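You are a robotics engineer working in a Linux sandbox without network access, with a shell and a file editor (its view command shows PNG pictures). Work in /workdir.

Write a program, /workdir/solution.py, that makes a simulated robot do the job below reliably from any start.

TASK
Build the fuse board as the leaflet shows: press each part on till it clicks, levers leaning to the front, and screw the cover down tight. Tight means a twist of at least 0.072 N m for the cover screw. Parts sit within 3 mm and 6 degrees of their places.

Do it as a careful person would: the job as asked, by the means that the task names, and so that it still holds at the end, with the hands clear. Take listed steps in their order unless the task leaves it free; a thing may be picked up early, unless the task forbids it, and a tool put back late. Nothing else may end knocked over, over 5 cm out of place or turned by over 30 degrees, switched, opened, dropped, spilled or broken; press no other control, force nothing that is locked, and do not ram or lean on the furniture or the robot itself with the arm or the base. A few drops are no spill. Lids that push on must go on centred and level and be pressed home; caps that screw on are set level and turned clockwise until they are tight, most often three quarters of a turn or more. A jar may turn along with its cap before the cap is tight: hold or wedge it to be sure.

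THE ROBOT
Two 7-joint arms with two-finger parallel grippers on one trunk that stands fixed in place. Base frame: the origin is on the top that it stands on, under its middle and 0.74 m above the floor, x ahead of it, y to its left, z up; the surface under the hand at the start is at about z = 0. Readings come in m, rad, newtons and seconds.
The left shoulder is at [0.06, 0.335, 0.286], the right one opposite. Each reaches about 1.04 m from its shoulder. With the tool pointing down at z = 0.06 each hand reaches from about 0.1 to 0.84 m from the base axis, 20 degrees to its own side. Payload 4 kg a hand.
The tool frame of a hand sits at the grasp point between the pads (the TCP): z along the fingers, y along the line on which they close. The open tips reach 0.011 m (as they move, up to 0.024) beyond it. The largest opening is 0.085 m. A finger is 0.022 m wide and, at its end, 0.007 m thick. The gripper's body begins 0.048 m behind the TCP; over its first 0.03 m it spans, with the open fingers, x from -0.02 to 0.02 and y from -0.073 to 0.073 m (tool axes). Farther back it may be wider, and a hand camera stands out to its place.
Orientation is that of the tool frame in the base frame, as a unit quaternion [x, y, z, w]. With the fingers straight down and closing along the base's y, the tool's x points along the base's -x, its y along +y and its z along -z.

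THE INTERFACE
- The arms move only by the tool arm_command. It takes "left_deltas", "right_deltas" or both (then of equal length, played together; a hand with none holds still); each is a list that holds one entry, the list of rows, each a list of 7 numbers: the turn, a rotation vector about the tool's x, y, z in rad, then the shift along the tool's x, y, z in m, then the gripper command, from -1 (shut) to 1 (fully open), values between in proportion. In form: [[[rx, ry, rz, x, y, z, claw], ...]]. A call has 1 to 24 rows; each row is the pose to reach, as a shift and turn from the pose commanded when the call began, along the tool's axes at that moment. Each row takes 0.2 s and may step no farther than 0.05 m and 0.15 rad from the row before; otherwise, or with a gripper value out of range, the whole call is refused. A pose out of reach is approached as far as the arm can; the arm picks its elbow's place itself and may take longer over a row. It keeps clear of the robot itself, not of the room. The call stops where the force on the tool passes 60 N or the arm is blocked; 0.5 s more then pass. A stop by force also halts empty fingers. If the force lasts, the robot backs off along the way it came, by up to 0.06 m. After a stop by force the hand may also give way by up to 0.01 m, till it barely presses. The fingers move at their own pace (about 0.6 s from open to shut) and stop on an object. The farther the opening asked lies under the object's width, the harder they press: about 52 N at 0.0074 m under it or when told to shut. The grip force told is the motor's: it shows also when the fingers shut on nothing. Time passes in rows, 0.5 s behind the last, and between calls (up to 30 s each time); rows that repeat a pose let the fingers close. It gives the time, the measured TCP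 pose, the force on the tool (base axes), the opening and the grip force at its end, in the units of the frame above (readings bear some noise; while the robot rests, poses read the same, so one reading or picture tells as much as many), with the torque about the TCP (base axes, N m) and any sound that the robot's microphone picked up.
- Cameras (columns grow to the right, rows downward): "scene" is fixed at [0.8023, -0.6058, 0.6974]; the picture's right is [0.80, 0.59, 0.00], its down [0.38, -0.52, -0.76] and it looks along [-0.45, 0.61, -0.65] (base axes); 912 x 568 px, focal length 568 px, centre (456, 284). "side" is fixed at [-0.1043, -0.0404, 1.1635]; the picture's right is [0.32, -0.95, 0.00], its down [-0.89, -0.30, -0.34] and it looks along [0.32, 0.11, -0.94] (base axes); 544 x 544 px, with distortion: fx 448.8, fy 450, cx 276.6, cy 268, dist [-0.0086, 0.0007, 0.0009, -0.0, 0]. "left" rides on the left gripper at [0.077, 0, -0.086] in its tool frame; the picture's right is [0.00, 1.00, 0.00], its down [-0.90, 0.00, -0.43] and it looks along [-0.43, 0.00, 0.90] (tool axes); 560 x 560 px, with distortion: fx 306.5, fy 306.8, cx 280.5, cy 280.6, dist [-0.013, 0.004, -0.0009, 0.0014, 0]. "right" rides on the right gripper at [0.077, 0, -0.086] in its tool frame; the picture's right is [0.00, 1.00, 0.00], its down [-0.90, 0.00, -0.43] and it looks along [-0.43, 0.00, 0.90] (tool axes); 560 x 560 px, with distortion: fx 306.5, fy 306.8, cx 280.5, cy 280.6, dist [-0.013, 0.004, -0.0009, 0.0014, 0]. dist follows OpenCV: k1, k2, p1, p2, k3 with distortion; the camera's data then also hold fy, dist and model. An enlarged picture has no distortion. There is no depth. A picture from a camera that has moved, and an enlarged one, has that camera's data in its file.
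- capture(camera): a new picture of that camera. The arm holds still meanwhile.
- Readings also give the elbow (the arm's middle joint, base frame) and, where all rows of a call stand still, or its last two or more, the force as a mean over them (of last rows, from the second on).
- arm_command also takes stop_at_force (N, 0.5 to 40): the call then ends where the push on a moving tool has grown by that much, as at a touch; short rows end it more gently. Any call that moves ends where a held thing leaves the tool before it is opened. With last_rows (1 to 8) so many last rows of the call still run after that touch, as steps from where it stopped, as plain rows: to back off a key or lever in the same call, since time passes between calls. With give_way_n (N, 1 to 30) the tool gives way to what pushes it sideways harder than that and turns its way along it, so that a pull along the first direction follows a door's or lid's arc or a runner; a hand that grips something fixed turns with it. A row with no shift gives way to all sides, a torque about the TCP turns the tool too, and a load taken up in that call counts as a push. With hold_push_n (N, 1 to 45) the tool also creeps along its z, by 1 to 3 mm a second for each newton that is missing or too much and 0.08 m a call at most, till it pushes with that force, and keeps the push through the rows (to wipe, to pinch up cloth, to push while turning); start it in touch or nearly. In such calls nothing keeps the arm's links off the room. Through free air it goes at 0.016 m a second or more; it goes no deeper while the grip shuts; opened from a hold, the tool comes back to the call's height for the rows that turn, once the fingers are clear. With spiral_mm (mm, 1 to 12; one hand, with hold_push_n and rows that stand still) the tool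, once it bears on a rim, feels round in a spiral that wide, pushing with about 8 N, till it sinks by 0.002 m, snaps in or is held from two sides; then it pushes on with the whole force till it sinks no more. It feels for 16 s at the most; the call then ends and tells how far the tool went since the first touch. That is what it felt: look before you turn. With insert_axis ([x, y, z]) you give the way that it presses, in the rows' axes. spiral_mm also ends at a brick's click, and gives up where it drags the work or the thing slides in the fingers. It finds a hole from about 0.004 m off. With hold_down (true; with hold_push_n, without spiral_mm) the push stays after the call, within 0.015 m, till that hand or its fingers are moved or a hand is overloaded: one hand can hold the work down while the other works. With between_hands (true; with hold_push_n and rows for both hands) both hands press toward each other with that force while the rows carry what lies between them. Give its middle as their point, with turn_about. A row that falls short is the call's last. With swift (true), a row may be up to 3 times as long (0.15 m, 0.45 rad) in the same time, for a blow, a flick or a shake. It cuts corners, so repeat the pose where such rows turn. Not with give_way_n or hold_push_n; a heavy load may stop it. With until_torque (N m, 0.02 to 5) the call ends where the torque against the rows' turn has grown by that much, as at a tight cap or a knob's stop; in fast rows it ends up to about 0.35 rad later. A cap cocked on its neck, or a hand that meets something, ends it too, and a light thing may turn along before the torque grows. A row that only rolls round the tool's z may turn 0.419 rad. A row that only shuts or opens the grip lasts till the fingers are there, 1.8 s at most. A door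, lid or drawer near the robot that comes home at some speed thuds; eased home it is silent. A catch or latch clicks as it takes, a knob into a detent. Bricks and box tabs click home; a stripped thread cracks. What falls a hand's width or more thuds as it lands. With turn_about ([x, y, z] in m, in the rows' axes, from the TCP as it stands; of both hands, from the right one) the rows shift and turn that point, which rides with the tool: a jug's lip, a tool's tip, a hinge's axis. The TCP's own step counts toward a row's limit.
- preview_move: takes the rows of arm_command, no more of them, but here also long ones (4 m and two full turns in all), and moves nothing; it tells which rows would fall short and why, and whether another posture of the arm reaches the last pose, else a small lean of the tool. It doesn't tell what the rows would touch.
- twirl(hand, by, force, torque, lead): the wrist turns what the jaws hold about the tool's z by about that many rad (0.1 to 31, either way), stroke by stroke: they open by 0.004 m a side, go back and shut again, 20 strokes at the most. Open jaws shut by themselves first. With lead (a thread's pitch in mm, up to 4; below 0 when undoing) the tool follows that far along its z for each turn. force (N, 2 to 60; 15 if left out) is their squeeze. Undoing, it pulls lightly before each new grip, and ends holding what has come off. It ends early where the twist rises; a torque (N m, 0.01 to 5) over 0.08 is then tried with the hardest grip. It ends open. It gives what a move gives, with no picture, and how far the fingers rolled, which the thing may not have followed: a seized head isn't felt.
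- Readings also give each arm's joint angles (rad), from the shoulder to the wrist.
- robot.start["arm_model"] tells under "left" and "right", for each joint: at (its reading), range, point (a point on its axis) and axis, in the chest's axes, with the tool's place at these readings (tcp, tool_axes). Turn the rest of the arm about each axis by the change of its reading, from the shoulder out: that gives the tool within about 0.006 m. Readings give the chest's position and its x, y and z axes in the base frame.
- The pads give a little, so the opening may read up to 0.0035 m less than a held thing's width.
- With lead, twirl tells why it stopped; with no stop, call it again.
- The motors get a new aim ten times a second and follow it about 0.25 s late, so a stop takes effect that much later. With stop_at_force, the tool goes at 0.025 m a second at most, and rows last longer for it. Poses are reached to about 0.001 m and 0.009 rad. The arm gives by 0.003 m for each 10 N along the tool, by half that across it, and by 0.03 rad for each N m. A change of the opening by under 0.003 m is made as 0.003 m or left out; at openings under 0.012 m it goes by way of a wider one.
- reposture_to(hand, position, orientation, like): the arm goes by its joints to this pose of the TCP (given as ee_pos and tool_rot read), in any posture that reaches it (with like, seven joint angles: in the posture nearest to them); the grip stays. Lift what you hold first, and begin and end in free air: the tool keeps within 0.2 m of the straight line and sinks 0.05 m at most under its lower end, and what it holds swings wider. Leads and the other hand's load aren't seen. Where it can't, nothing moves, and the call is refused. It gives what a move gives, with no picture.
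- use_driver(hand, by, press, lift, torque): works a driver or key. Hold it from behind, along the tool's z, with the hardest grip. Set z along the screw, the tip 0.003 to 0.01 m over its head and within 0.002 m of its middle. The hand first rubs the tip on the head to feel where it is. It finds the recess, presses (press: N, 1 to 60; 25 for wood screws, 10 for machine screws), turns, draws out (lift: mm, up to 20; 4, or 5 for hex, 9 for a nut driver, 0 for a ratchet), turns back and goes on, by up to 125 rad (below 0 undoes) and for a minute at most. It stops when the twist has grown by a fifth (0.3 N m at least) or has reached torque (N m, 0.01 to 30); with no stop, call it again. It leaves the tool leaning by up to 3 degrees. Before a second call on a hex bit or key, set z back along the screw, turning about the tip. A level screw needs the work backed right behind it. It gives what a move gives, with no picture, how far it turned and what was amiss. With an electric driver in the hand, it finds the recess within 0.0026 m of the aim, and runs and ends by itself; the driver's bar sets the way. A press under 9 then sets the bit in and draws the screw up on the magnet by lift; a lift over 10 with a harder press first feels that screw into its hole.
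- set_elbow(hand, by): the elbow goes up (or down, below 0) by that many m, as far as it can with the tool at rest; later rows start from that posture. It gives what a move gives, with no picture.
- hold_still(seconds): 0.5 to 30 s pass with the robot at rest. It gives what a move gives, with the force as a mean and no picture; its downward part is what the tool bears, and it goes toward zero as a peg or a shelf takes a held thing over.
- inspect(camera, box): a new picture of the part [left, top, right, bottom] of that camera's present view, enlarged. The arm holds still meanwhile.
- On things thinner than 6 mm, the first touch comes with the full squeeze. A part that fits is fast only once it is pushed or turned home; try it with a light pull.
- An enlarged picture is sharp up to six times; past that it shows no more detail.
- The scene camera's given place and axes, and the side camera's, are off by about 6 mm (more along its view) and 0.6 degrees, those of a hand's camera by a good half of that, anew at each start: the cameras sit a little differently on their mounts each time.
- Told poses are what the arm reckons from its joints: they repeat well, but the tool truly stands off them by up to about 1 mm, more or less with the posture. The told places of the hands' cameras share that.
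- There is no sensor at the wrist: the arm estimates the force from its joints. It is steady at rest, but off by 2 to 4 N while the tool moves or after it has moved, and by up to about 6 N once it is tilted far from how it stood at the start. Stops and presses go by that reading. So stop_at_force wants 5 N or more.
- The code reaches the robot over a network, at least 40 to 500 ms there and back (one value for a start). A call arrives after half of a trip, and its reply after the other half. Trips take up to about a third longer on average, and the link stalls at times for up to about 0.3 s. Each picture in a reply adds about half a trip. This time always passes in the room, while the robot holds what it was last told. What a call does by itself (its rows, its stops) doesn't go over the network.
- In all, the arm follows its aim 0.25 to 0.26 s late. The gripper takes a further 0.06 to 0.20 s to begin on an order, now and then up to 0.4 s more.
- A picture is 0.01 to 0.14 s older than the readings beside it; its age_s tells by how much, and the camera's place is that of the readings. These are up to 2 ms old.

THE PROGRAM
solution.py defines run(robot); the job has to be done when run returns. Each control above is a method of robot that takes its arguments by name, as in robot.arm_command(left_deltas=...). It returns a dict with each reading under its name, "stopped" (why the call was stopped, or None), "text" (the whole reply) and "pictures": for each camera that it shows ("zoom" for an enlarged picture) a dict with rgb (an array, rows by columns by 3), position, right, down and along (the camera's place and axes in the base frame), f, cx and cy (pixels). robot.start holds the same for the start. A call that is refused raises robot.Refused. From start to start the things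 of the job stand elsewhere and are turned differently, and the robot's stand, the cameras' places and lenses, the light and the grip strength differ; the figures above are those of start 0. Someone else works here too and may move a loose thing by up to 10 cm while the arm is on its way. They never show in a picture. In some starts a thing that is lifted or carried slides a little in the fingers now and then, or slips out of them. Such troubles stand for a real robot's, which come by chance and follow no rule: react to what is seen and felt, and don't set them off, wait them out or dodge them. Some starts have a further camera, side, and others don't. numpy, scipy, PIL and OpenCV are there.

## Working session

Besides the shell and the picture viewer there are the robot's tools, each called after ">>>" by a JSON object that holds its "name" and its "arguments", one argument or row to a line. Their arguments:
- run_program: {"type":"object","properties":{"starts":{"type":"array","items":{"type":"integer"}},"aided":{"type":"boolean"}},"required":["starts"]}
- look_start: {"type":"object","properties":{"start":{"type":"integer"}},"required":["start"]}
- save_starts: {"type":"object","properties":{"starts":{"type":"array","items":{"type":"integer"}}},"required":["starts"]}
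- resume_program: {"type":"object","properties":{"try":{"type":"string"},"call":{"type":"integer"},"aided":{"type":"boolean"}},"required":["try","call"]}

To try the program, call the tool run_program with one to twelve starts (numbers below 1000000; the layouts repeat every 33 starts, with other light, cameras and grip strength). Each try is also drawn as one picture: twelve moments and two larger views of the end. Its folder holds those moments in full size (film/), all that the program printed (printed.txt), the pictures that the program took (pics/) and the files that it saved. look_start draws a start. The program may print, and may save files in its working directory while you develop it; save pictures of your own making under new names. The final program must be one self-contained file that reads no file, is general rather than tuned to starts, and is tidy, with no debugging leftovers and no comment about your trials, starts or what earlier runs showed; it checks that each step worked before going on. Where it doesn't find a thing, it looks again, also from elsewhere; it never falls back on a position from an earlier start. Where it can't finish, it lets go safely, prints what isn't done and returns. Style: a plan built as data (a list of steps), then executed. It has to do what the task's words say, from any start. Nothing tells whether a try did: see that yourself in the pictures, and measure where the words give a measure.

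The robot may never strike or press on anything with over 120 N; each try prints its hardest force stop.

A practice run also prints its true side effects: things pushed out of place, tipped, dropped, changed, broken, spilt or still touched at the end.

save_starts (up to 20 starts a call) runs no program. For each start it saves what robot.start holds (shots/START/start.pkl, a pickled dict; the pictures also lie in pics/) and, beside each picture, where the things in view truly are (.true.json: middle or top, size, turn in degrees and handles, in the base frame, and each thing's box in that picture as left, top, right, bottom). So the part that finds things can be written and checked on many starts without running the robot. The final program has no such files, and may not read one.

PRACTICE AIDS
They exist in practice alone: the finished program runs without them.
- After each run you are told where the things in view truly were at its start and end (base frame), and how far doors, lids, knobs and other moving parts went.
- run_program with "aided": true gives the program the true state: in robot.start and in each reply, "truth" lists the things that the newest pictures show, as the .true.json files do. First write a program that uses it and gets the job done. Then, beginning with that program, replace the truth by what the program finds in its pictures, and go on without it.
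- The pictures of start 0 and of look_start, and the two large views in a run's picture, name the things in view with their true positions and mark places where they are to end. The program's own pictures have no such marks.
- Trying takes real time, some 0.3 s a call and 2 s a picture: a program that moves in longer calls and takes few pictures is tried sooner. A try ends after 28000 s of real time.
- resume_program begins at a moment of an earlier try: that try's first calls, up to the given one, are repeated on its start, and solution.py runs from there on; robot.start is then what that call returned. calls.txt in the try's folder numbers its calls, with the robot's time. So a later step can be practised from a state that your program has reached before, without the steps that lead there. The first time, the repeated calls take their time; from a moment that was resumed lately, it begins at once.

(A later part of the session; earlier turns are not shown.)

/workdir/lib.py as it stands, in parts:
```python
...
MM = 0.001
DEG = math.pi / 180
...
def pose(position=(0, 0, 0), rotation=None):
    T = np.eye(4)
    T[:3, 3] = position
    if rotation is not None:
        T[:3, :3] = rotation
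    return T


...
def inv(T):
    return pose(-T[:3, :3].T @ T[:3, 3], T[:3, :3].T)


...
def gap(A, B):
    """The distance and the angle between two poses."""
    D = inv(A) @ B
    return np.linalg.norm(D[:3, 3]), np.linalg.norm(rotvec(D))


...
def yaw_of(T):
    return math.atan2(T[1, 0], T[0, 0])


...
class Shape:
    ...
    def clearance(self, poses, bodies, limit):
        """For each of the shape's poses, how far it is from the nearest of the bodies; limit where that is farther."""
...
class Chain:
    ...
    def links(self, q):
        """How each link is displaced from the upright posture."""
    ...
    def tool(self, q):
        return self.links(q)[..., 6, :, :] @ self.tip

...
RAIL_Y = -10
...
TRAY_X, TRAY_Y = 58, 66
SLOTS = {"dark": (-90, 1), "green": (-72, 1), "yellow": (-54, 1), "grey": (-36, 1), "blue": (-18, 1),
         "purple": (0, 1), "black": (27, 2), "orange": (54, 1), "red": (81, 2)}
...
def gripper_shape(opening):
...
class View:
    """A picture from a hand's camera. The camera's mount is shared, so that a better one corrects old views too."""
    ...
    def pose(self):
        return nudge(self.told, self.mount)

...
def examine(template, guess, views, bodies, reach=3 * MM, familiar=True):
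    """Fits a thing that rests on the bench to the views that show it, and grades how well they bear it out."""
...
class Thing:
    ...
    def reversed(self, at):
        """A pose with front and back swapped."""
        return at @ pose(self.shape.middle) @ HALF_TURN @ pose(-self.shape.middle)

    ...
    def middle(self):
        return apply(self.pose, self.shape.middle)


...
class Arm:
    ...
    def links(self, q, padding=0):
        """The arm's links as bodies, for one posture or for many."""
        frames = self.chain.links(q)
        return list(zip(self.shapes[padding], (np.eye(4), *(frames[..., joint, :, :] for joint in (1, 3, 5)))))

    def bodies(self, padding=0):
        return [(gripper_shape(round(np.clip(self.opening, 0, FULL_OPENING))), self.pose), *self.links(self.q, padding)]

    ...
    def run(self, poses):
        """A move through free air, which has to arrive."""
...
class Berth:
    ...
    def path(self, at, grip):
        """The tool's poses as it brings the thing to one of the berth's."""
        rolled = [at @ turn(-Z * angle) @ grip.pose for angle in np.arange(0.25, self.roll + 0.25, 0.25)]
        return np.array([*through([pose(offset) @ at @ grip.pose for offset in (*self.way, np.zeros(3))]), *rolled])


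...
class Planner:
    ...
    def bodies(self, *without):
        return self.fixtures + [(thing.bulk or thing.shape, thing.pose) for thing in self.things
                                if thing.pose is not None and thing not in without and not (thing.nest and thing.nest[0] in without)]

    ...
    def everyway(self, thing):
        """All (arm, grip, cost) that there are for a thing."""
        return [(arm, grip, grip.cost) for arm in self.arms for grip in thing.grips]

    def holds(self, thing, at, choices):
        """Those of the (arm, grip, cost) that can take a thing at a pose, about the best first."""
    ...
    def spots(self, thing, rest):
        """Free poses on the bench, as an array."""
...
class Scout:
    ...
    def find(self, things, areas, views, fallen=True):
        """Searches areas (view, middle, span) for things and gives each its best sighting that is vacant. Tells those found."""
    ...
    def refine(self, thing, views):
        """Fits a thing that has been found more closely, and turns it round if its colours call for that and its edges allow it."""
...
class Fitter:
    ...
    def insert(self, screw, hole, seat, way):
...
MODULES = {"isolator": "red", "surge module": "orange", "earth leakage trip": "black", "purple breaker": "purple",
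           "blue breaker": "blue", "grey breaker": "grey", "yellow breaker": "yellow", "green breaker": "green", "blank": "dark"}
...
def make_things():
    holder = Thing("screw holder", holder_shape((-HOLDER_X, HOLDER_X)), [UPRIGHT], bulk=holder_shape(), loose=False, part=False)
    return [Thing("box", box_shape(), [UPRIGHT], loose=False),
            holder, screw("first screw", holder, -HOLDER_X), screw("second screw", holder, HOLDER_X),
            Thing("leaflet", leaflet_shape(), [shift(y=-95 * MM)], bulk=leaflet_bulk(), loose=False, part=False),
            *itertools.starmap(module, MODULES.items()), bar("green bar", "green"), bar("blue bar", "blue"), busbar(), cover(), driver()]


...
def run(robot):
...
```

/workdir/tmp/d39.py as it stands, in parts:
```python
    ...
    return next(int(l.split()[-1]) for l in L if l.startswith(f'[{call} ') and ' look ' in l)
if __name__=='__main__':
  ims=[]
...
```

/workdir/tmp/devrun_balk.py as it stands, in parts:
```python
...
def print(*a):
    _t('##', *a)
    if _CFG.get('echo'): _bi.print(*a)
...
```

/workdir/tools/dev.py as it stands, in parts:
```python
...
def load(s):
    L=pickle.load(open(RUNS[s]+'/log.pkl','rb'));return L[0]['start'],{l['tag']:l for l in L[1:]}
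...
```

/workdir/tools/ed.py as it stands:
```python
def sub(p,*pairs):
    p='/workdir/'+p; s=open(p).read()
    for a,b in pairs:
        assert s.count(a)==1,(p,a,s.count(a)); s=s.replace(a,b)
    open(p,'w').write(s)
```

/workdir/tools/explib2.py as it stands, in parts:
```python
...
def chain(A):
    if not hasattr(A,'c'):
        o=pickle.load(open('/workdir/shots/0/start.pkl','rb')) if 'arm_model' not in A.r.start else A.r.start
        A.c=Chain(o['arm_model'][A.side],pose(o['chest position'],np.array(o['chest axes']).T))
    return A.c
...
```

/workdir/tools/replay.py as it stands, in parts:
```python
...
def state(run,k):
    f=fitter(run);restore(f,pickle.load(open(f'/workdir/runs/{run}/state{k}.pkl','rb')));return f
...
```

View /workdir/tmp/m.png

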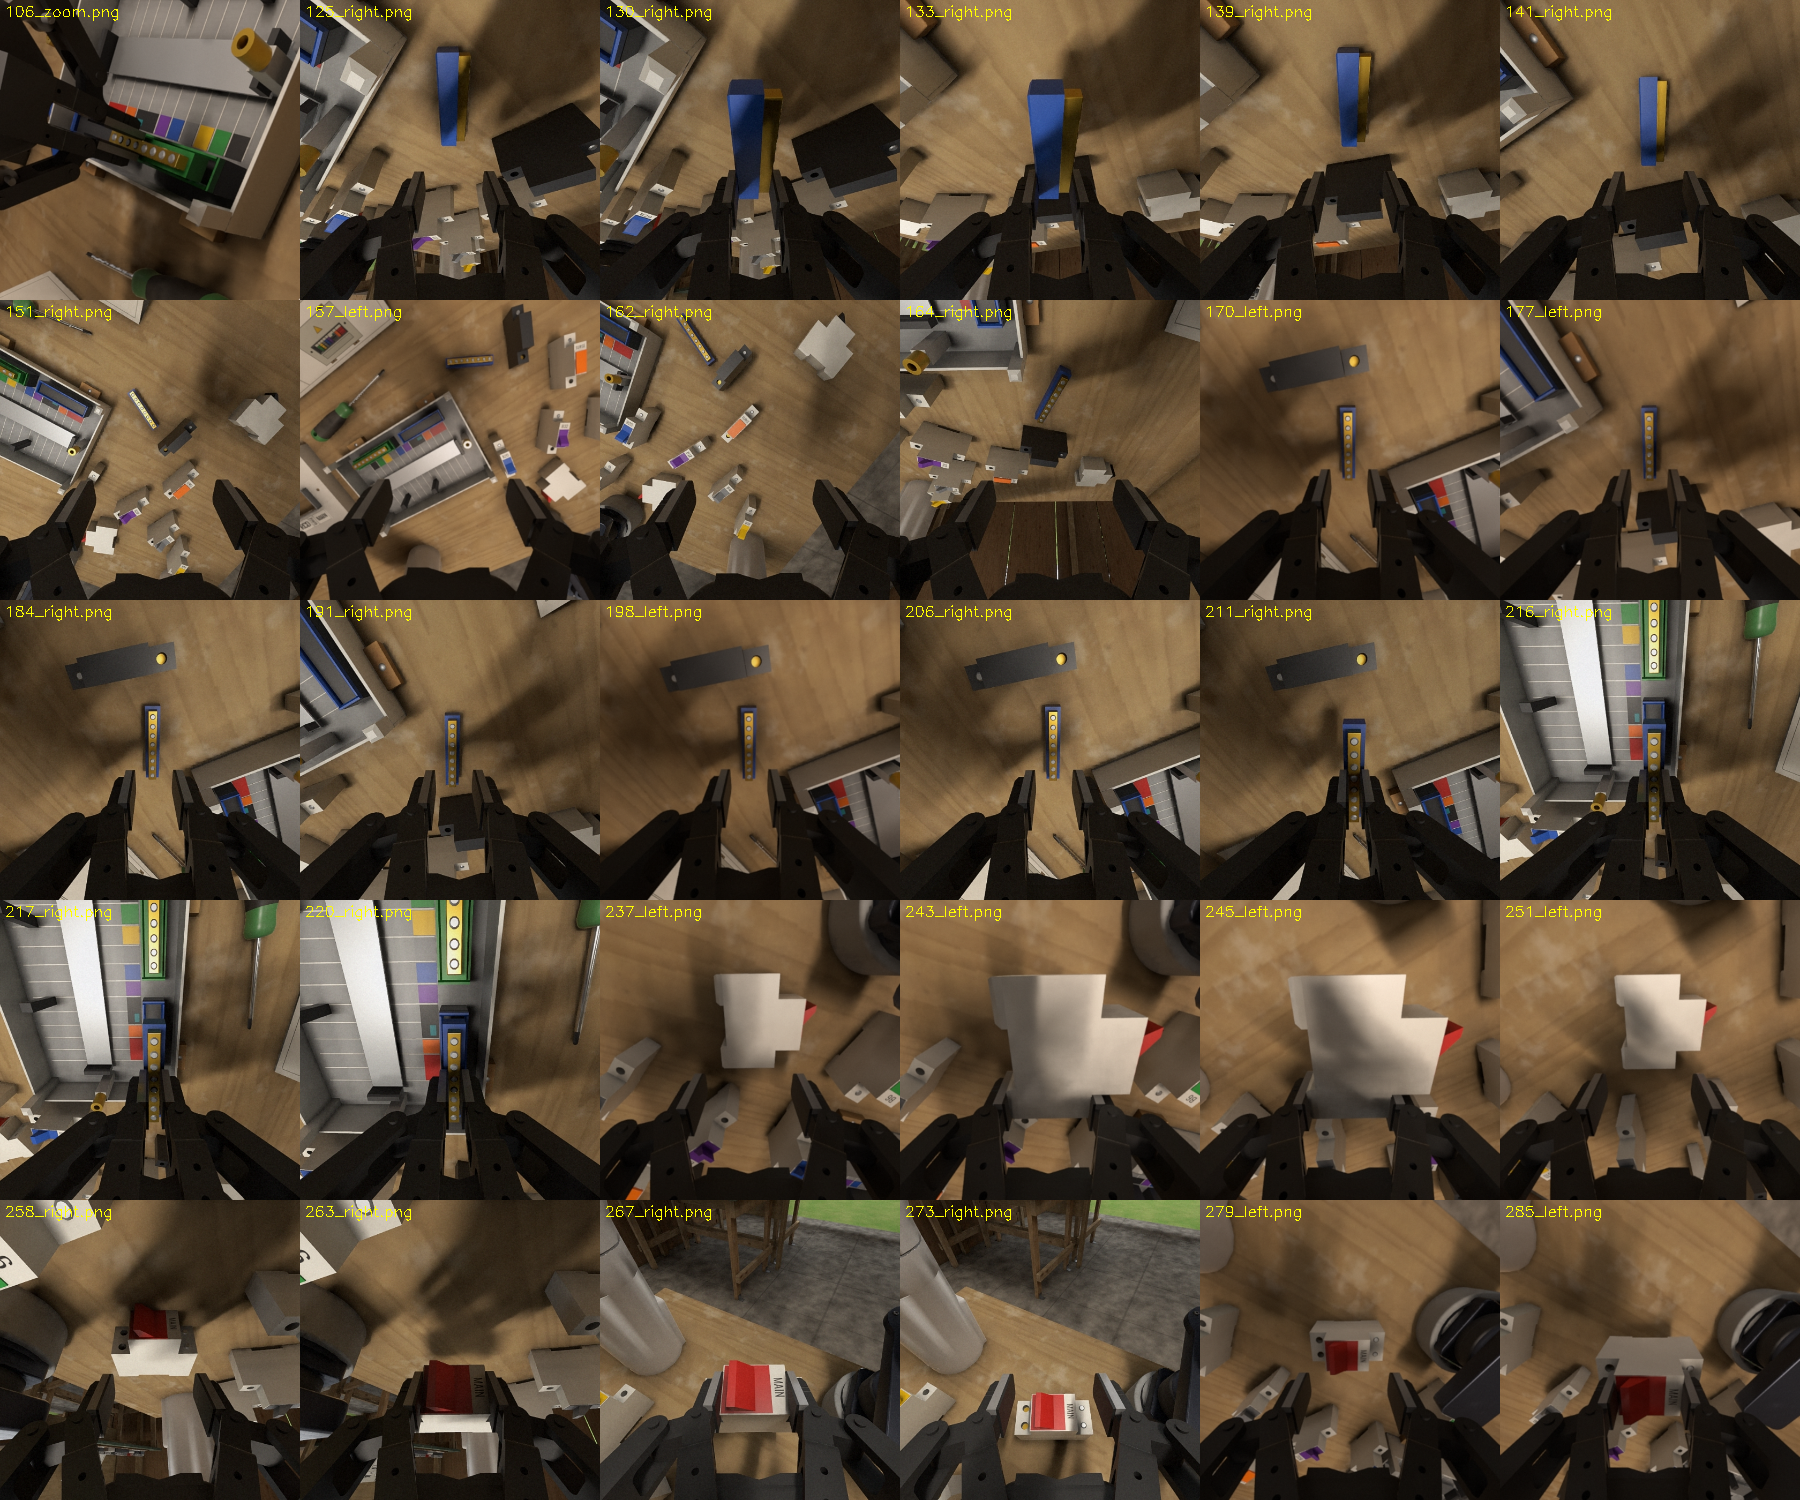

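```bash
cd /workdir; cat src/d_vision_search.py
```

```text
# ---------------------------------------------------------------- finding things on the bench

WOOD = np.array([0.17, -0.28])
HUES = {"blue": (-0.3, 0.52), "green": (-0.5, -0.46), "purple": (0.33, 0.55), "red": (0.75, -0.02), "orange": (0.56, -0.56),
        "yellow": (0.17, -0.95), "brass": (0.18, -0.7), "copper": (0.42, -0.48)}
SHADES = {"white": (0, 0, 0.2, 2), "paper": (0.03, -0.04, -0.3, 2), "grey": (0, 0, -0.15, 0.4), "steel": (0.03, -0.05, -0.1, 2),
          "dark": (0.02, -0.02, -2, -0.15), "black": (0.02, -0.02, -3, -0.05), "cream": (0.12, -0.28, 0.25, 2),
          "timber": (0.19, -0.32, 0, 0.5), "glare": (0.02, -0.08, 0.5, 3), "metal": (0.04, -0.08, -3, 3)}
BENCH = np.array([[-0.2, -0.75], [1.2, 0.9]])
SMALL = 0.02                        # the radius under which a thing shows well only in enlarged pictures


def tints(view):
    """For each pixel its hue and its brightness, both against the wood around it. In shadow, all takes on more of the wood's hue."""
    def around(values, share):
        total, count = (cv2.GaussianBlur(weight * part, (0, 0), 7) + 0.02 * (weight * part).mean()
                        for weight, part in ((share + 1e-6, values), (share + 1e-6, 1)))
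        return cv2.resize(total / count, light.shape[::-1])

    hue, light = view.shade[..., [0, 2]] - view.shade[..., 1:2], view.shade.mean(2)
    hues, lights, wood = hue[::4, ::4], light[::4, ::4], np.array([0.2, -0.33])
    for width in (0.09, 0.06, 0.04):
        lit = np.exp(-0.5 * ((hues - wood) ** 2).sum(2) / width ** 2) * (lights > 4)
        wood = (np.tensordot(lit, hues, 2) + 50 * wood) / (lit.sum() + 50)
    warmth = np.clip((hues - wood) @ WOOD / (WOOD @ WOOD), -0.1, 1.2)
    wooden = np.exp(-0.5 * ((hues - wood - warmth[..., None] * WOOD) ** 2).sum(2) / 0.04 ** 2) * (lights > 3.6)
    return np.dstack([hue - wood + WOOD * (1 - around(warmth, wooden)[..., None]), light - around(lights, lit)]).astype(np.float32)


def likeness(tint, colour):
    """How much tints look like a colour, from 0 to 1."""
    if colour in HUES:
        hue = np.float32(HUES[colour])
        strength = np.clip(tint[..., :2] @ (hue / (hue @ hue)), 0.75, 2.5)
        miss = (tint[..., :2] - strength[..., None] * hue) / (0.14 * strength[..., None])
        return np.maximum(np.exp(-0.5 * (miss[..., 0] ** 2 + miss[..., 1] ** 2)), 0.5 * likeness(tint, "glare") if colour == "brass" else 0)
    red, blue, darkest, brightest = SHADES[colour]
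    miss = ((tint[..., 0] - red) ** 2 + (tint[..., 1] - blue) ** 2) / 0.11 ** 2
    return np.exp(-0.5 * (miss + ((tint[..., 2] - np.clip(tint[..., 2], darkest, brightest)) / 0.13) ** 2))


def faded(tint, colour):
    """Where glare or shadow may have made a colour into these tints."""
    return tint[..., 2] > 0.1 if colour in HUES else np.linalg.norm(tint[..., :2] - WOOD / 2, axis=-1) < 0.25


class Template:
    """How a shape looks from above in one of its resting poses: spots of colour and bits of edge."""

    def __init__(self, shape, rest, badge):
        self.shape, self.rest, self.badge, self.floor = shape, rest, badge, round(shape.lowest(rest), 3)
        self.cell = (1 if shape.radius < SMALL else 2.5 if shape.radius < 0.08 else 4 if shape.radius < 0.2 else 8) * MM
        corners = apply(rest, shape.vertices)
        self.reach = np.linalg.norm(corners[:, :2], axis=1).max()
        ticks = np.arange(-self.reach, self.reach, self.cell / 2)
        eye, targets = apply(inv(rest), Z), apply(inv(rest), grid(ticks, ticks, [0]))
        depth, face = shape.cast(eye, targets)
        self.spots = {}
        for colour in sorted(set(shape.colours[face]) & {*HUES, *SHADES}):
            mask = ((shape.colours[face] == colour) & (shape.planes[face, :3] @ rest[2, :3] > 0.4)).reshape(len(ticks), -1)
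            inward = cv2.distanceTransform(mask.astype(np.uint8), cv2.DIST_L2, 3).ravel()
            core = np.flatnonzero(inward >= max(min(2, inward.max()), 0.5))
            if len(core):
                core = np.random.default_rng(0).permutation(core)[:16]
                self.spots[colour] = eye + depth[core, None] * (targets[core] - eye)
        points, along, weight = shape.outline(eye, 2 * self.cell)
        along = along @ rest[:3, :3].T
        weight = np.cumsum(weight * np.linalg.norm(along[:, :2], axis=1))
        picks = np.searchsorted(weight, np.linspace(0, weight[-1], 50)[1:-1])
        self.rim, self.slant = points[picks], np.arctan2(along[picks, 1], along[picks, 0])

    def tone(self, T, view, bodies, familiar):
        """For each colour, the likeness of the picture at its spots that show. A familiar thing may be in bad light."""
        found = {}
        for colour, spots in self.spots.items():
            seen = view.shows(spots := apply(T, spots), [(self.shape, T), *bodies])
            if seen.any():
                tint = view.read(view.tints, view.project(spots[seen])[None])[0]
                found[colour] = np.maximum(likeness(tint, colour), 0.4 * familiar * faded(tint, colour))
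        return found

    def alone(self, T, view):
        """How well it stands out from plain ground all round it, from 0 to 1."""
        outline = cv2.convexHull(np.int32(np.round(view.project(apply(T, self.shape.vertices)))))
        away = cv2.distanceTransform(cv2.fillConvexPoly(np.ones(view.size[::-1], np.uint8), outline, 0), cv2.DIST_L2, 3)
        ground = view.tints[np.abs(away * view.grain(T[:3, 3]) - 3 * MM) < 1.5 * MM]
        own = view.read(view.tints, view.project(apply(T, np.vstack([*self.spots.values()])))[None])[0]
        ground, own = (np.linalg.norm((tint - np.median(ground, axis=0)) / (0.08, 0.08, 0.4), axis=1) < 1 for tint in (ground, own))
        return ground.mean() ** 2 * (1 - own.mean())


class Plan:
    """A view redrawn from straight above, for any height over the bench."""

    def __init__(self, view, cell, middle, span, bodies):
        self.view, self.cell, self.bodies, self.layers, self.maps, self.floors = view, cell, bodies, {}, {}, {}
        self.corner, self.size = middle[:2] - span, np.full(2, 4 * math.ceil(span / cell / 2))
        blur = 0.3 * cell / view.grain(middle)
        self.tints, self.shade = (cv2.GaussianBlur(image, (0, 0), blur) for image in (view.tints, view.shade))

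    def spread(self, function, height):
        """A smooth function of points, over the whole plan."""
        ticks = (np.arange(self.size[0] // 4) * 4 + 1.5) * self.cell
        values = function(grid(self.corner[0] + ticks, self.corner[1] + ticks, [height]))
        return cv2.resize(values.reshape(len(ticks), len(ticks), -1).astype(np.float32), None, fx=4, fy=4)

    def free(self, measure, height):
        """Where the plan lies outside all bodies at a height."""
        return self.spread(lambda points: np.all([measure(shape, apply(inv(T), points)) > 0 for shape, T in self.bodies]
                                                 + [np.ones(len(points))], axis=0), height) > 0.5

    def vacant(self, floor):
        """Where a thing may lie at a height: on the open bench, or on top of something."""
        if floor not in self.floors:
            self.floors[floor] = self.free(Shape.beyond, 5 * MM) if floor < 2 * MM else \
                self.free(Shape.distance, floor + 4 * MM) & ~self.free(Shape.distance, floor - 1.5 * MM)
        return self.floors[floor]

    def layer(self, level):
        if level not in self.layers:
            uv, seen = (self.spread(function, level * self.cell) for function in (self.view.project, self.view.shows))
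            shade = self.view.read(self.shade, uv)
            dx, dy = (cv2.Sobel(shade, -1, *order, scale=1 / 8) for order in ((0, 1), (1, 0)))
            xx, yy, xy = (cv2.transform(a * b, np.ones((1, 3))) for a, b in ((dx, dx), (dy, dy), (dx, dy)))
            total = xx + yy + 4 * EDGE_SLOPE ** 2
            self.layers[level] = self.view.read(self.tints, uv), (yy - xx) / total, -2 * xy / total, seen > 0.9
        return self.layers[level]

    def evidence(self, level, feature, border):
        """A map, from 0 to 255, for a colour or for edges of one slant, given in eighths of a half turn."""
        if (key := (level, feature, border)) not in self.maps:
            tint, straight, skew, seen = self.layer(level)
            value = likeness(tint, feature) if isinstance(feature, str) else \
                straight * math.cos(feature * math.pi / 4) + skew * math.sin(feature * math.pi / 4)
            self.maps[key] = np.pad((255 * np.where(seen, value, 0.25)).astype(np.int16), border, constant_values=64)
        return self.maps[key]

    def search(self, template, count):
        """The likeliest poses of a template."""
        if not (vacant := self.vacant(template.floor)).any():
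            return []
        border = 16 * math.ceil(template.reach / self.cell / 16 + 0.1)
        yaws = np.linspace(0, 2 * math.pi, 4 * math.ceil(template.reach / self.cell * 0.8), endpoint=False)

        def total(points, features, T):
            cells = np.round(apply(T, points) / self.cell).astype(int)
            added = np.zeros(self.size, np.int16)
            for (i, j, level), feature in zip(cells, features):
                added += self.evidence(level, feature, border)[border + i:, border + j:][:self.size[0], :self.size[1]]
            return added * np.float32(1 / 255 / len(cells))

        scores = []
        for yaw in yaws:
            T = turn(Z * yaw) @ template.rest
            colour = sum(total(spots, itertools.repeat(colour), T) for colour, spots in template.spots.items())
            slants = np.round((template.slant + yaw) * 8 / math.pi).astype(int) % 8
            scores.append(colour / len(template.spots) + 1.5 * total(template.rim, slants, T))
        scores, poses, clear = np.array(scores) * vacant, [], max(3, int(0.3 * template.reach / self.cell))
        for _ in range(count):
            k, i, j = np.unravel_index(scores.argmax(), scores.shape)
            if scores[k, i, j] < 0.75:
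                break
            poses.append(shift(*self.corner + self.cell * np.array([i, j])) @ turn(Z * yaws[k]) @ template.rest)
            scores[np.abs(wrap(yaws - yaws[k])) < 0.6, max(i - clear, 0):i + clear + 1, max(j - clear, 0):j + clear + 1] = 0
        return poses


@dataclass
class Sighting:
    grade: float
    pose: np.ndarray
    template: Template
    shown: float
    support: float = 0.0


def examine(template, guess, views, bodies, reach=3 * MM, familiar=True):
    """Fits a thing that rests on the bench to the views that show it, and grades how well they bear it out."""
    middle = apply(guess, template.shape.middle)
    shown = [view.shows(apply(guess, template.rim[::3]), bodies).mean() for view in views]
    ranks = np.argsort([-share ** 2 / view.grain(middle) for share, view in zip(shown, views)])[:3]
    views = [views[i] for i in ranks if shown[i] > max(0.2, 0.6 * max(shown))]
    small = template.shape.radius < SMALL
    spread = np.array([reach, reach, reach * (small and len(views) > 1), 0, 0, reach / template.shape.radius])
    result = fit(template.shape, guess, views, pose(middle), spread, (reach, reach / 2), bodies)
    tones = [template.tone(result.pose, view, bodies, familiar) for view in views]
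    means = {colour: np.concatenate(values).mean() + 0.03
             for colour in template.spots if (values := [each[colour] for each in tones if colour in each])}
    tone = math.prod(means.values()) ** (1 / len(means)) if means else 0.0
    if template.badge in template.spots:
        tone *= math.sqrt(means.get(template.badge, 0.6 if familiar else 0.1))
    if small and views:
        tone *= template.alone(result.pose, views[0]) ** (1 / len(views)) * max(shown) ** 4
    resting = raised(result.pose, guess[2, 3] - result.pose[2, 3])
    return Sighting(result.support * math.sqrt(tone), resting, template, max(shown, default=0.0), result.support)
```

```bash
cd /workdir; echo "dict(steps=[0])" > tmp/cfg.txt
```

```text
(no output)
```

>>> {"name": "run_program", "arguments": {
  "starts": [453,454],
  "aided": true
}}

```text
start 453: the program ran to its end; ended at 122 s after 47 calls; force stops 0; side effects: none; picture: runs/071_start453/film.png
truly, at the start (base frame, m): fuse board cover middle [0.383, 0.526, 0.025], turned -92.0 degrees; blank module middle [0.426, -0.096, 0.036], turned -106.0 degrees; green breaker middle [0.115, 0.041, 0.041], turned -103.0 degrees; yellow breaker middle [0.164, -0.267, 0.041], turned -86.0 degrees; grey breaker middle [0.219, -0.189, 0.041], turned -111.0 degrees; blue breaker middle [0.245, 0.013, 0.041], turned -95.0 degrees; purple breaker middle [0.246, -0.091, 0.041], turned -120.0 degrees; earth leakage trip middle [0.546, -0.223, 0.018], turned -44.0 degrees; surge module middle [0.35, -0.153, 0.037], turned -106.0 degrees; main isolator middle [0.116, -0.068, 0.018], turned 72.0 degrees; busbar middle [0.106, 0.579, 0.01], turned -162.0 degrees; green terminal bar middle [0.227, -0.344,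 0.008], turned -163.0 degrees; blue terminal bar middle [0.395, -0.013, 0.008], turned 42.0 degrees; leaflet middle [0.652, 0.28, 0.133], turned -88.0 degrees; green screwdriver middle [0.491, 0.234, 0.015], turned -79.0 degrees
truly, at the end (base frame, m): fuse board cover middle [0.383, 0.526, 0.025], turned -92.0 degrees; blank module middle [0.426, -0.096, 0.036], turned -106.0 degrees; green breaker middle [0.115, 0.041, 0.041], turned -103.0 degrees; yellow breaker middle [0.164, -0.267, 0.041], turned -86.0 degrees; grey breaker middle [0.219, -0.189, 0.041], turned -111.0 degrees; blue breaker middle [0.245, 0.013, 0.041], turned -95.0 degrees; purple breaker middle [0.246, -0.091, 0.041], turned -120.0 degrees; earth leakage trip middle [0.546, -0.223, 0.018], turned -44.0 degrees; surge module middle [0.35, -0.153, 0.037], turned -106.0 degrees; main isolator middle [0.116, -0.068, 0.018], turned 72.0 degrees; busbar middle [0.106, 0.579, 0.01], turned -162.0 degrees; green terminal bar middle [0.227, -0.344, 0.008], turned -163.0 degrees; blue terminal bar middle [0.395, -0.013, 0.008], turned 42.0 degrees; leaflet middle [0.652, 0.28, 0.133], turned -88.0 degrees

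start 454: the program ran to its end; ended at 125 s after 48 calls; force stops 0; side effects: none; picture: runs/071_start454/film.png
truly, at the start (base frame, m): fuse board cover middle [0.396, 0.533, 0.025], turned -86.0 degrees; blank module middle [0.25, 0.018, 0.036], turned -99.0 degrees; green breaker middle [0.133, 0.025, 0.041], turned -105.0 degrees; yellow breaker middle [0.239, -0.257, 0.041], turned -93.0 degrees; grey breaker middle [0.105, -0.148, 0.041], turned -71.0 degrees; blue breaker middle [0.273, -0.038, 0.041], turned -107.0 degrees; purple breaker middle [0.138, -0.074, 0.041], turned -84.0 degrees; earth leakage trip middle [0.56, -0.157, 0.018], turned -83.0 degrees; surge module middle [0.341, -0.153, 0.037], turned -90.0 degrees; main isolator middle [0.469, -0.012, 0.018], turned 30.0 degrees; busbar middle [0.125, 0.471, 0.01], turned 159.0 degrees; green terminal bar middle [0.281, -0.327, 0.008], turned -129.0 degrees; blue terminal bar middle [0.388, -0.322, 0.008], turned 12.0 degrees; cover screw middle [0.225, 0.442, 0.016], turned -90.0 degrees; cover screw middle [0.225, 0.398, 0.016], turned -90.0 degrees; leaflet middle [0.636, 0.171, 0.133], turned -90.0 degrees
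truly, at the end (base frame, m): fuse board cover middle [0.396, 0.533, 0.025], turned -86.0 degrees; blank module middle [0.25, 0.018, 0.036], turned -99.0 degrees; green breaker middle [0.133, 0.025, 0.041], turned -105.0 degrees; yellow breaker middle [0.239, -0.257, 0.041], turned -93.0 degrees; grey breaker middle [0.105, -0.148, 0.041], turned -71.0 degrees; blue breaker middle [0.273, -0.038, 0.041], turned -107.0 degrees; purple breaker middle [0.138, -0.074, 0.041], turned -84.0 degrees; earth leakage trip middle [0.56, -0.157, 0.018], turned -83.0 degrees; surge module middle [0.341, -0.153, 0.037], turned -90.0 degrees; main isolator middle [0.469, -0.012, 0.018], turned 30.0 degrees; busbar middle [0.125, 0.471, 0.01], turned 159.0 degrees; green terminal bar middle [0.281, -0.327, 0.008], turned -129.0 degrees; blue terminal bar middle [0.388, -0.322, 0.008], turned 12.0 degrees; cover screw middle [0.225, 0.442, 0.016], turned -90.0 degrees; cover screw middle [0.225, 0.398, 0.016], turned -90.0 degrees; leaflet middle [0.636, 0.171, 0.133], turned -90.0 degrees
```

```bash
cd /workdir; cat >> tools/replay.py <<'E'
import json
def pview(f,run,n,side=None):
    """A view from the pictures of a final run."""
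    p=[q for q in glob.glob(f'/workdir/runs/{run}/pics/*.png') if int(q.split('/')[-1].split('_')[0])==n][0]; j=json.load(open(p[:-3]+'json'))
    j['rgb']=np.ascontiguousarray(cv2.imread(p)[:,:,::-1]); arm=f.arms[(side or p.split('_')[-1][:-4])=='right']
    R=Rotation.from_matrix(np.column_stack([j['right'],j['down'],j['along']])).as_matrix(); T=pose(j['position'],R)
    return View(j,T,arm.mount,[(gripper_shape(40),T@inv(arm.camera))])
E
cat > tools/bar453.py <<'E'
import sys; sys.path.insert(0,'tools')
from replay import *
f=state('071_start453',1); t=f.things['blue bar']; run='069_start453'
t.pose=None; v=pview(f,run,162); print(f.scout.find([t],[(v,np.array([.42,-.02,0]),.22)],[v]) and (t.middle.round(3),round(yaw_of(t.pose)/DEG),t.seen.grade))
for n in (170,177,184,191,198,206):
    v=pview(f,run,n); before=t.pose
    ok=f.scout.find([t],[(v,t.middle,.12)],[v]); a=(round(gap(before,t.pose)[1]/DEG),round(t.seen.grade,2))
    s=f.scout.refine(t,[v]); print(n,bool(ok),a,'refined',round(gap(before,t.pose)[1]/DEG),round(s.grade,2),round(s.shown,2),t.middle.round(4), [round(examine(s.template,T,[v],f.planner.bodies(t)).grade,2) for T in (t.pose,t.reversed(t.pose))])
E
python tools/bar453.py
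```

```text
[]Traceback (most recent call last):
  File "/workdir/tools/bar453.py", line 7, in <module>
    ok=f.scout.find([t],[(v,t.middle,.12)],[v]); a=(round(gap(before,t.pose)[1]/DEG),round(t.seen.grade,2))
                            ^^^^^^^^
  File "/workdir/lib.py", line 893, in middle
    return apply(self.pose, self.shape.middle)
  File "/workdir/lib.py", line 55, in apply
    return np.asarray(points) @ T[:3, :3].T + T[:3, 3]
                                ~^^^^^^^^
TypeError: 'NoneType' object is not subscriptable
```

```bash
cd /workdir; sed -i 's/v=pview(f,run,162); print(f.scout.find(\[t\],\[(v,np.array(\[.42,-.02,0\]),.22)\]/v=pview(f,run,164); print(f.scout.find([t],[(v,np.array([.45,-.02,0]),.22)]/' tools/bar453.py; python tools/bar453.py
```

```text
(array([ 0.44, -0.  ,  0.01]), -116, np.float64(0.6885034328405889))
170 True (0, np.float64(0.64)) refined 0 0.64 1.0 [ 0.44 -0.01  0.01] [np.float64(0.63), np.float64(0.18)]
177 True (180, np.float64(0.68)) refined 180 0.67 1.0 [ 0.44 -0.01  0.01] [np.float64(0.67), np.float64(0.18)]
184 True (180, np.float64(0.6)) refined 180 0.6 1.0 [ 0.44 -0.01  0.01] [np.float64(0.6), np.float64(0.19)]
191 True (177, np.float64(0.35)) refined 177 0.34 1.0 [ 0.44 -0.01  0.01] [np.float64(0.35), np.float64(0.21)]
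198 True (177, np.float64(0.64)) refined 177 0.63 1.0 [ 0.44 -0.01  0.01] [np.float64(0.64), np.float64(0.21)]
206 True (0, np.float64(0.64)) refined 0 0.64 1.0 [ 0.44 -0.01  0.01] [np.float64(0.64), np.float64(0.19)]
```

```bash
cd /workdir; cat >> tools/bar453.py <<'E'
    print('    z axis',t.pose[:3,2].round(2),'tool z',(v.told@inv(f.arms[0].camera))[:3,2].round(2),'template',[x is t.seen.template for x in t.templates], t.pose[:3,3]*1000)
E
python tools/bar453.py; python - <<'E'
import cv2,numpy as np
ims=[cv2.resize(cv2.imread(f'/workdir/runs/069_start453/pics/{n}.png')[160:380,170:390],(550,550),interpolation=cv2.INTER_CUBIC) for n in ('170_left','177_left','191_right')]
cv2.imwrite('/workdir/tmp/m.png',np.hstack(ims))
E
```

```text
(array([ 0.44, -0.  ,  0.01]), -116, np.float64(0.6885034328405889))
170 True (0, np.float64(0.64)) refined 0 0.64 1.0 [ 0.44 -0.01  0.01] [np.float64(0.63), np.float64(0.18)]
    z axis [0. 0. 1.] tool z [ 0.  0. -1.] template [False, True, False] [438.03 -13.91   0.  ]
177 True (180, np.float64(0.68)) refined 180 0.67 1.0 [ 0.44 -0.01  0.01] [np.float64(0.67), np.float64(0.18)]
    z axis [0. 0. 1.] tool z [ 0.  0. -1.] template [False, True, False] [439.3  -14.91   0.  ]
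184 True (180, np.float64(0.6)) refined 180 0.6 1.0 [ 0.44 -0.01  0.01] [np.float64(0.6), np.float64(0.19)]
    z axis [0. 0. 1.] tool z [ 0.    0.01 -1.  ] template [False, True, False] [439.52 -13.38   0.  ]
191 True (177, np.float64(0.35)) refined 177 0.34 1.0 [ 0.44 -0.01  0.01] [np.float64(0.35), np.float64(0.21)]
    z axis [0. 0. 1.] tool z [-0.  0. -1.] template [False, True, False] [438.24 -11.49   0.  ]
198 True (177, np.float64(0.64)) refined 177 0.63 1.0 [ 0.44 -0.01  0.01] [np.float64(0.64), np.float64(0.21)]
    z axis [0. 0. 1.] tool z [ 0.    0.01 -1.  ] template [False, True, False] [437.93 -13.97   0.  ]
206 True (0, np.float64(0.64)) refined 0 0.64 1.0 [ 0.44 -0.01  0.01] [np.float64(0.64), np.float64(0.19)]
    z axis [0. 0. 1.] tool z [ 0. -0. -1.] template [False, True, False] [439.53 -13.17   0.  ]
```

```bash
cd /workdir; python - <<'E'
import sys; sys.path.insert(0,'tools')
from replay import *
f=state('071_start453',1)
for name in ('blue bar','busbar','purple breaker','blank'):
  t=f.things[name]
  for i,tp in enumerate(t.templates):
    print(name,i,{c:(len(s),(s.min(0)*1000).round().astype(int).tolist(),(s.max(0)*1000).round().astype(int).tolist()) for c,s in tp.spots.items()})
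E
```

```text
blue bar 0 {np.str_('blue'): (16, [-39, 8, 3], [34, 8, 13]), np.str_('brass'): (16, [-37, 5, 19], [32, 5, 21])}
blue bar 1 {np.str_('blue'): (2, [43, -5, 16], [43, 5, 16]), np.str_('brass'): (16, [-30, -2, 24], [39, 3, 24]), np.str_('steel'): (6, [-35, 0, 25], [25, 0, 25])}
blue bar 2 {np.str_('blue'): (16, [-44, -5, 0], [43, 5, 1])}
busbar 0 {np.str_('copper'): (16, [-46, -1, 9], [45, 11, 9]), np.str_('cream'): (16, [-46, -12, 19], [49, -8, 19])}
busbar 1 {np.str_('copper'): (16, [-45, 13, 2], [45, 13, 7]), np.str_('cream'): (16, [-41, -5, 3], [45, -5, 16])}
busbar 2 {np.str_('copper'): (16, [-45, -2, 0], [46, 12, 7]), np.str_('cream'): (16, [-46, -11, 0], [49, -8, 0])}
purple breaker 0 {np.str_('purple'): (16, [-5, -19, 72], [5, 9, 82]), np.str_('steel'): (4, [-1, 31, 50], [1, 33, 50]), np.str_('white'): (16, [-6, -39, 50], [5, 37, 72])}
purple breaker 1 {np.str_('purple'): (11, [7, -12, 75], [7, -7, 79]), np.str_('white'): (16, [9, -38, 5], [9, 26, 68])}
purple breaker 2 {np.str_('purple'): (11, [-7, -13, 76], [-7, -7, 79]), np.str_('white'): (16, [-9, -38, 6], [-9, 30, 67])}
purple breaker 3 {np.str_('purple'): (16, [-4, -16, 75], [3, -13, 79]), np.str_('white'): (16, [-6, -41, 4], [6, -22, 69])}
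purple breaker 4 {np.str_('purple'): (16, [-4, -11, 76], [3, -5, 81]), np.str_('white'): (16, [-6, 22, 4], [6, 41, 68])}
blank 0 {np.str_('dark'): (16, [-6, -39, 50], [4, 31, 72]), np.str_('steel'): (4, [-1, 31, 50], [1, 33, 50])}
blank 1 {np.str_('dark'): (16, [9, -38, 5], [9, 26, 68])}
blank 2 {np.str_('dark'): (16, [-9, -38, 5], [-9, 29, 67])}
blank 3 {np.str_('dark'): (16, [-6, -41, 2], [5, -22, 54])}
blank 4 {np.str_('dark'): (16, [-6, 22, 18], [5, 41, 71])}
```

```bash
cd /workdir; cat > tools/tplspots.py <<'E'
import sys; sys.path.insert(0,'tools')
from replay import *
out={}
for t in make_things():
    for i,tp in enumerate(t.templates):
        for c,s in tp.spots.items(): out[t.name,i,str(c)]=s
if sys.argv[1]=='save': pickle.dump(out,open('tmp/spots.pkl','wb'))
else:
    old=pickle.load(open('tmp/spots.pkl','rb'))
    for k,s in out.items():
        if old[k].shape!=s.shape or not np.allclose(old[k],s): print(k,len(old[k]),'->',len(s),(s*1000).round().astype(int)[:,:2].tolist())
E
python tools/tplspots.py save; python - <<'E'
import sys; sys.path.insert(0,'tools')
from ed import sub
sub('src/d_vision_search.py',("""            core = np.flatnonzero(inward >= max(min(2, inward.max()), 0.5))
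            if len(core):
                core = np.random.default_rng(0).permutation(core)[:16]
""","""            if mask.any():
                core = np.random.default_rng(0).permutation(np.flatnonzero(inward >= min(2, np.quantile(inward[inward > 0], 0.95))))[:16]
"""))
E
python tools/build.py; python tools/tplspots.py cmp; python tools/bar453.py | grep -v "z axis"
```

```text
('green bar', 1, 'green') 2 -> 16 [[2, 6], [25, -6], [-8, -6], [30, 6], [37, 6], [-10, -6], [-2, -6], [26, -6], [31, -6], [-16, -6], [11, 6], [3, -6], [40, -6], [10, 6], [-39, 6], [14, 6]]
('green bar', 1, 'steel') 6 -> 16 [[-35, 0], [-14, 0], [34, -1], [15, 1], [-14, -1], [-34, 0], [36, -1], [5, -1], [25, -1], [-25, 0], [14, 0], [26, 0], [-35, 1], [36, 0], [-16, -1], [-36, 0]]
('blue bar', 1, 'blue') 2 -> 16 [[2, 6], [25, -6], [-8, -6], [30, 6], [37, 6], [-10, -6], [-2, -6], [26, -6], [31, -6], [-16, -6], [11, 6], [3, -6], [40, -6], [10, 6], [-39, 6], [14, 6]]
('blue bar', 1, 'steel') 6 -> 16 [[-35, 0], [-14, 0], [34, -1], [15, 1], [-14, -1], [-34, 0], [36, -1], [5, -1], [25, -1], [-25, 0], [14, 0], [26, 0], [-35, 1], [36, 0], [-16, -1], [-36, 0]]
(array([ 0.44, -0.  ,  0.01]), -116, np.float64(0.6738064935688107))
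170 True (0, np.float64(0.54)) refined 0 0.53 1.0 [ 0.44 -0.01  0.01] [np.float64(0.54), np.float64(0.49)]
177 True (0, np.float64(0.65)) refined 0 0.65 1.0 [ 0.44 -0.01  0.01] [np.float64(0.65), np.float64(0.61)]
184 True (0, np.float64(0.62)) refined 0 0.62 1.0 [ 0.44 -0.01  0.01] [np.float64(0.62), np.float64(0.67)]
191 True (180, np.float64(0.77)) refined 180 0.77 1.0 [ 0.44 -0.01  0.01] [np.float64(0.77), np.float64(0.79)]
198 True (0, np.float64(0.5)) refined 0 0.51 1.0 [ 0.44 -0.01  0.01] [np.float64(0.51), np.float64(0.54)]
206 True (0, np.float64(0.64)) refined 0 0.64 1.0 [ 0.44 -0.01  0.01] [np.float64(0.64), np.float64(0.6)]
```

```bash
cd /workdir; cat > tools/bus454.py <<'E'
import sys; sys.path.insert(0,'tools')
from replay import *
import time
def setup(run='071_start454'):
    f=state(run,1)
    for n,c in MODULES.items(): t=f.things[n]; t.pose=f.box.pose@pose(np.array([SLOTS[c][0],RAIL_Y,9])*MM); t.loose=False; t.seen=None
    for n,x in (('green bar',-TRAY_X),('blue bar',TRAY_X)): t=f.things[n]; t.pose=f.box.pose@pose(np.array([x,TRAY_Y,30.5])*MM); t.loose=False; t.seen=None
    for a in f.arms: a.q=a.parked; a.pose=a.chain.tool(a.q)
    return f
if __name__=='__main__':
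    f=setup(); t=f.things['busbar']; run='069_start454'
    t.pose=None; vs=[pview(f,run,n) for n in (693,700)]
    print(f.scout.find([t],[(v,np.array([.116,.343,0]),.1) for v in vs],vs) and (t.middle*1000,t.pose[:3,:3],t.seen.grade))
    pickle.dump(t.pose,open('tmp/bus454.pkl','wb'))
    P=f.planner
    print('column',f.arms[0].chain.points[:2]*1000, 'holds',len(list(P.holds(t,t.pose,P.everyway(t)))))
    print('dist to foot',t.shape.clearance(t.pose[None],[f.arms[0].links(f.arms[0].q)[0]],.1))
E
python tools/bus454.py
```

```text
(array([115.78, 343.4 ,  14.6 ]), array([[-0.16, -0.  ,  0.99],
       [ 0.99, -0.  ,  0.16],
       [ 0.  ,  1.  ,  0.  ]]), np.float64(0.6001958591364297))
column [[ 59.97 330.02 157.5 ]
 [ 59.98 335.44 285.8 ]] holds 0
dist to foot [-0.]
```

```bash
cd /workdir; sed -n 95,216p src/a_geometry.py
```

```text
# ---------------------------------------------------------------- shapes made of convex solids

def block(colour, xs, ys, zs):
    return colour, grid(xs, ys, zs) * MM


def hull(colour, *solids):
    return colour, np.vstack([points for _, points in solids])


def prism(colour, xs, profile):
    return colour, np.array([(x, y, z) for x in xs for y, z in profile]) * MM


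def rod(colour, x, y, radii, zs, sides=16):
    """A round solid about z with one radius, or with one for each height."""
    angles = (np.arange(sides) + 0.5) * 2 * math.pi / sides
    rings = zip(np.broadcast_to(radii, len(zs)), zs)
    return colour, np.array([(x + r * math.cos(a), y + r * math.sin(a), z) for r, z in rings for a in angles]) * MM


def both(half, middle=0.0):
    return middle - half, middle + half


class Shape:
    """A rigid thing as coloured convex solids: it can be hit with rays, sampled and kept clear of."""

    def __init__(self, solids):
        self.vertices = np.vstack([points for _, points in solids])
        planes, owners, edges, base = [], [], [], 0
        for index, (_, points) in enumerate(solids):
            shell = ConvexHull(points)
            _, first, face = np.unique(np.round(shell.equations, 5) + 0.0, axis=0, return_index=True, return_inverse=True)
            planes.append(shell.equations[first])
            owners += [index] * len(first)
            for a, (corners, neighbours) in enumerate(zip(shell.simplices, shell.neighbors)):
                edges += [np.delete(corners, k) + base for k, b in enumerate(neighbours) if face[a] < face[b]]
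            base += len(points)
        self.planes, self.edges = np.vstack(planes), np.array(edges)
        self.owner = np.array(owners)
        self.starts = np.searchsorted(self.owner, np.arange(len(solids)))
        self.colours = np.array([solids[i][0] for i in owners] + ["none"])
        self.low, self.high = self.vertices.min(0), self.vertices.max(0)
        self.middle = (self.low + self.high) / 2
        self.radius = np.linalg.norm(self.vertices - self.middle, axis=1).max()

    def distance(self, points):
        """A lower bound for how far each point is from the shape; below zero inside it."""
        heights = points.astype(np.float32) @ self.planes[:, :3].T.astype(np.float32) + self.planes[:, 3].astype(np.float32)
        return np.maximum.reduceat(heights, self.starts, axis=1).min(1)

    def beyond(self, points):
        """How far each point lies outside the shape's bounding box."""
        return (np.abs(points - self.middle) - (self.high - self.low) / 2).max(-1)

    @cached_property
    def envelope(self):
        """The shape with its hollows filled."""
        return Shape([("", self.vertices[ConvexHull(self.vertices).vertices])])

    @cached_property
    def skin(self):
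        """The corners, and points along the edges."""
        a, b = self.vertices[self.edges].transpose(1, 0, 2)
        counts = np.sqrt(np.linalg.norm(b - a, axis=1) / MM).astype(int)
        inner = [np.linspace(p, q, count + 1)[1:-1] for p, q, count in zip(a, b, counts) if count > 1]
        return np.vstack([self.vertices, *inner])

    def clearance(self, poses, bodies, limit):
        """For each of the shape's poses, how far it is from the nearest of the bodies; limit where that is farther."""
        gaps = np.full(len(poses), limit)
        for other, T in bodies:
            local = np.linalg.inv(T) @ poses
            near = np.flatnonzero(other.beyond(local[:, :3, :3] @ self.middle + local[:, :3, 3]) < self.radius + limit)
            if len(near):
                R, p = local[near, :3, :3], local[near, None, :3, 3]
                for shape, points in ((other, self.skin @ R.transpose(0, 2, 1) + p), (self, (other.vertices - p) @ R)):
                    if (close := shape.beyond(points) < limit).any():
                        np.minimum.at(gaps, near[close.nonzero()[0]], shape.distance(points[close]))
        return gaps

    def lowest(self, poses):
        """The height of the shape's lowest point at each of the poses."""
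        return (poses[..., 2, :3] @ self.vertices.T).min(-1) + poses[..., 2, 3]

    def cast(self, eye, targets):
        """First hits of the rays from eye through targets: depth (1 at the target) and face (-1 for a miss)."""
        depths, faces = np.full(len(targets), np.inf), np.full(len(targets), -1)
        near = np.linalg.norm(np.cross(unit(targets - eye), self.middle - eye), axis=1) < self.radius
        if near.any():
            rate = ((targets[near] - eye) @ self.planes[:, :3].T).astype(np.float32)
            rate[np.abs(rate) < 1e-9] = 1e-9
            t = -(self.planes[:, :3] @ eye + self.planes[:, 3]).astype(np.float32) / rate
            entries = np.where(rate < 0, t, -np.inf)
            enter = np.maximum.reduceat(entries, self.starts, axis=1)
            leave = np.minimum.reduceat(np.where(rate > 0, t, np.inf), self.starts, axis=1)
            enter[(enter > leave) | (enter < 0)] = np.inf
            depths[near] = enter.min(1)
            faces[near] = np.where(self.owner == enter.argmin(1)[:, None], entries, -np.inf).argmax(1)
        return depths, np.where(np.isfinite(depths), faces, -1)

    def edge_points(self, spacing):
        """Points along all edges, and the direction of the edge at each."""
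        a, b = self.vertices[self.edges].transpose(1, 0, 2)
        length = np.linalg.norm(b - a, axis=1)
        count = np.where(length < 0.8 * MM, 0, np.ceil(length / spacing)).astype(int)
        edge = np.repeat(np.arange(len(count)), count)
        share = (np.arange(len(edge)) - np.repeat(np.cumsum(count) - count, count) + 0.5) / count[edge]
        return a[edge] + share[:, None] * (b - a)[edge], unit(b - a)[edge], (length / np.maximum(count, 1))[edge] / spacing

    def outline(self, eye, spacing):
        """The edge points that show from eye, their directions, and how much of an edge each one stands for."""
        points, along, weight = self.edge_points(spacing)
        reach = np.linalg.norm(points - eye, axis=1)
        aside = unit(np.cross(points - eye, along)) * 0.1 * MM
        (near, one), (far, two) = self.cast(eye, points + aside), self.cast(eye, points - aside)
        seen = ((1 - np.maximum(near, far)) * reach < 0.5 * MM) & ((np.minimum(near, far) - 1) * reach < 3 * MM)
        bend = np.einsum("ij,ij->i", self.planes[one, :3], self.planes[two, :3])
        step = np.abs(np.minimum(near, 9) - np.minimum(far, 9)) * reach > 3 * MM
        seen &= step | (bend < 0.7) | (self.colours[one] != self.colours[two])
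        return points[seen], along[seen], weight[seen]
```

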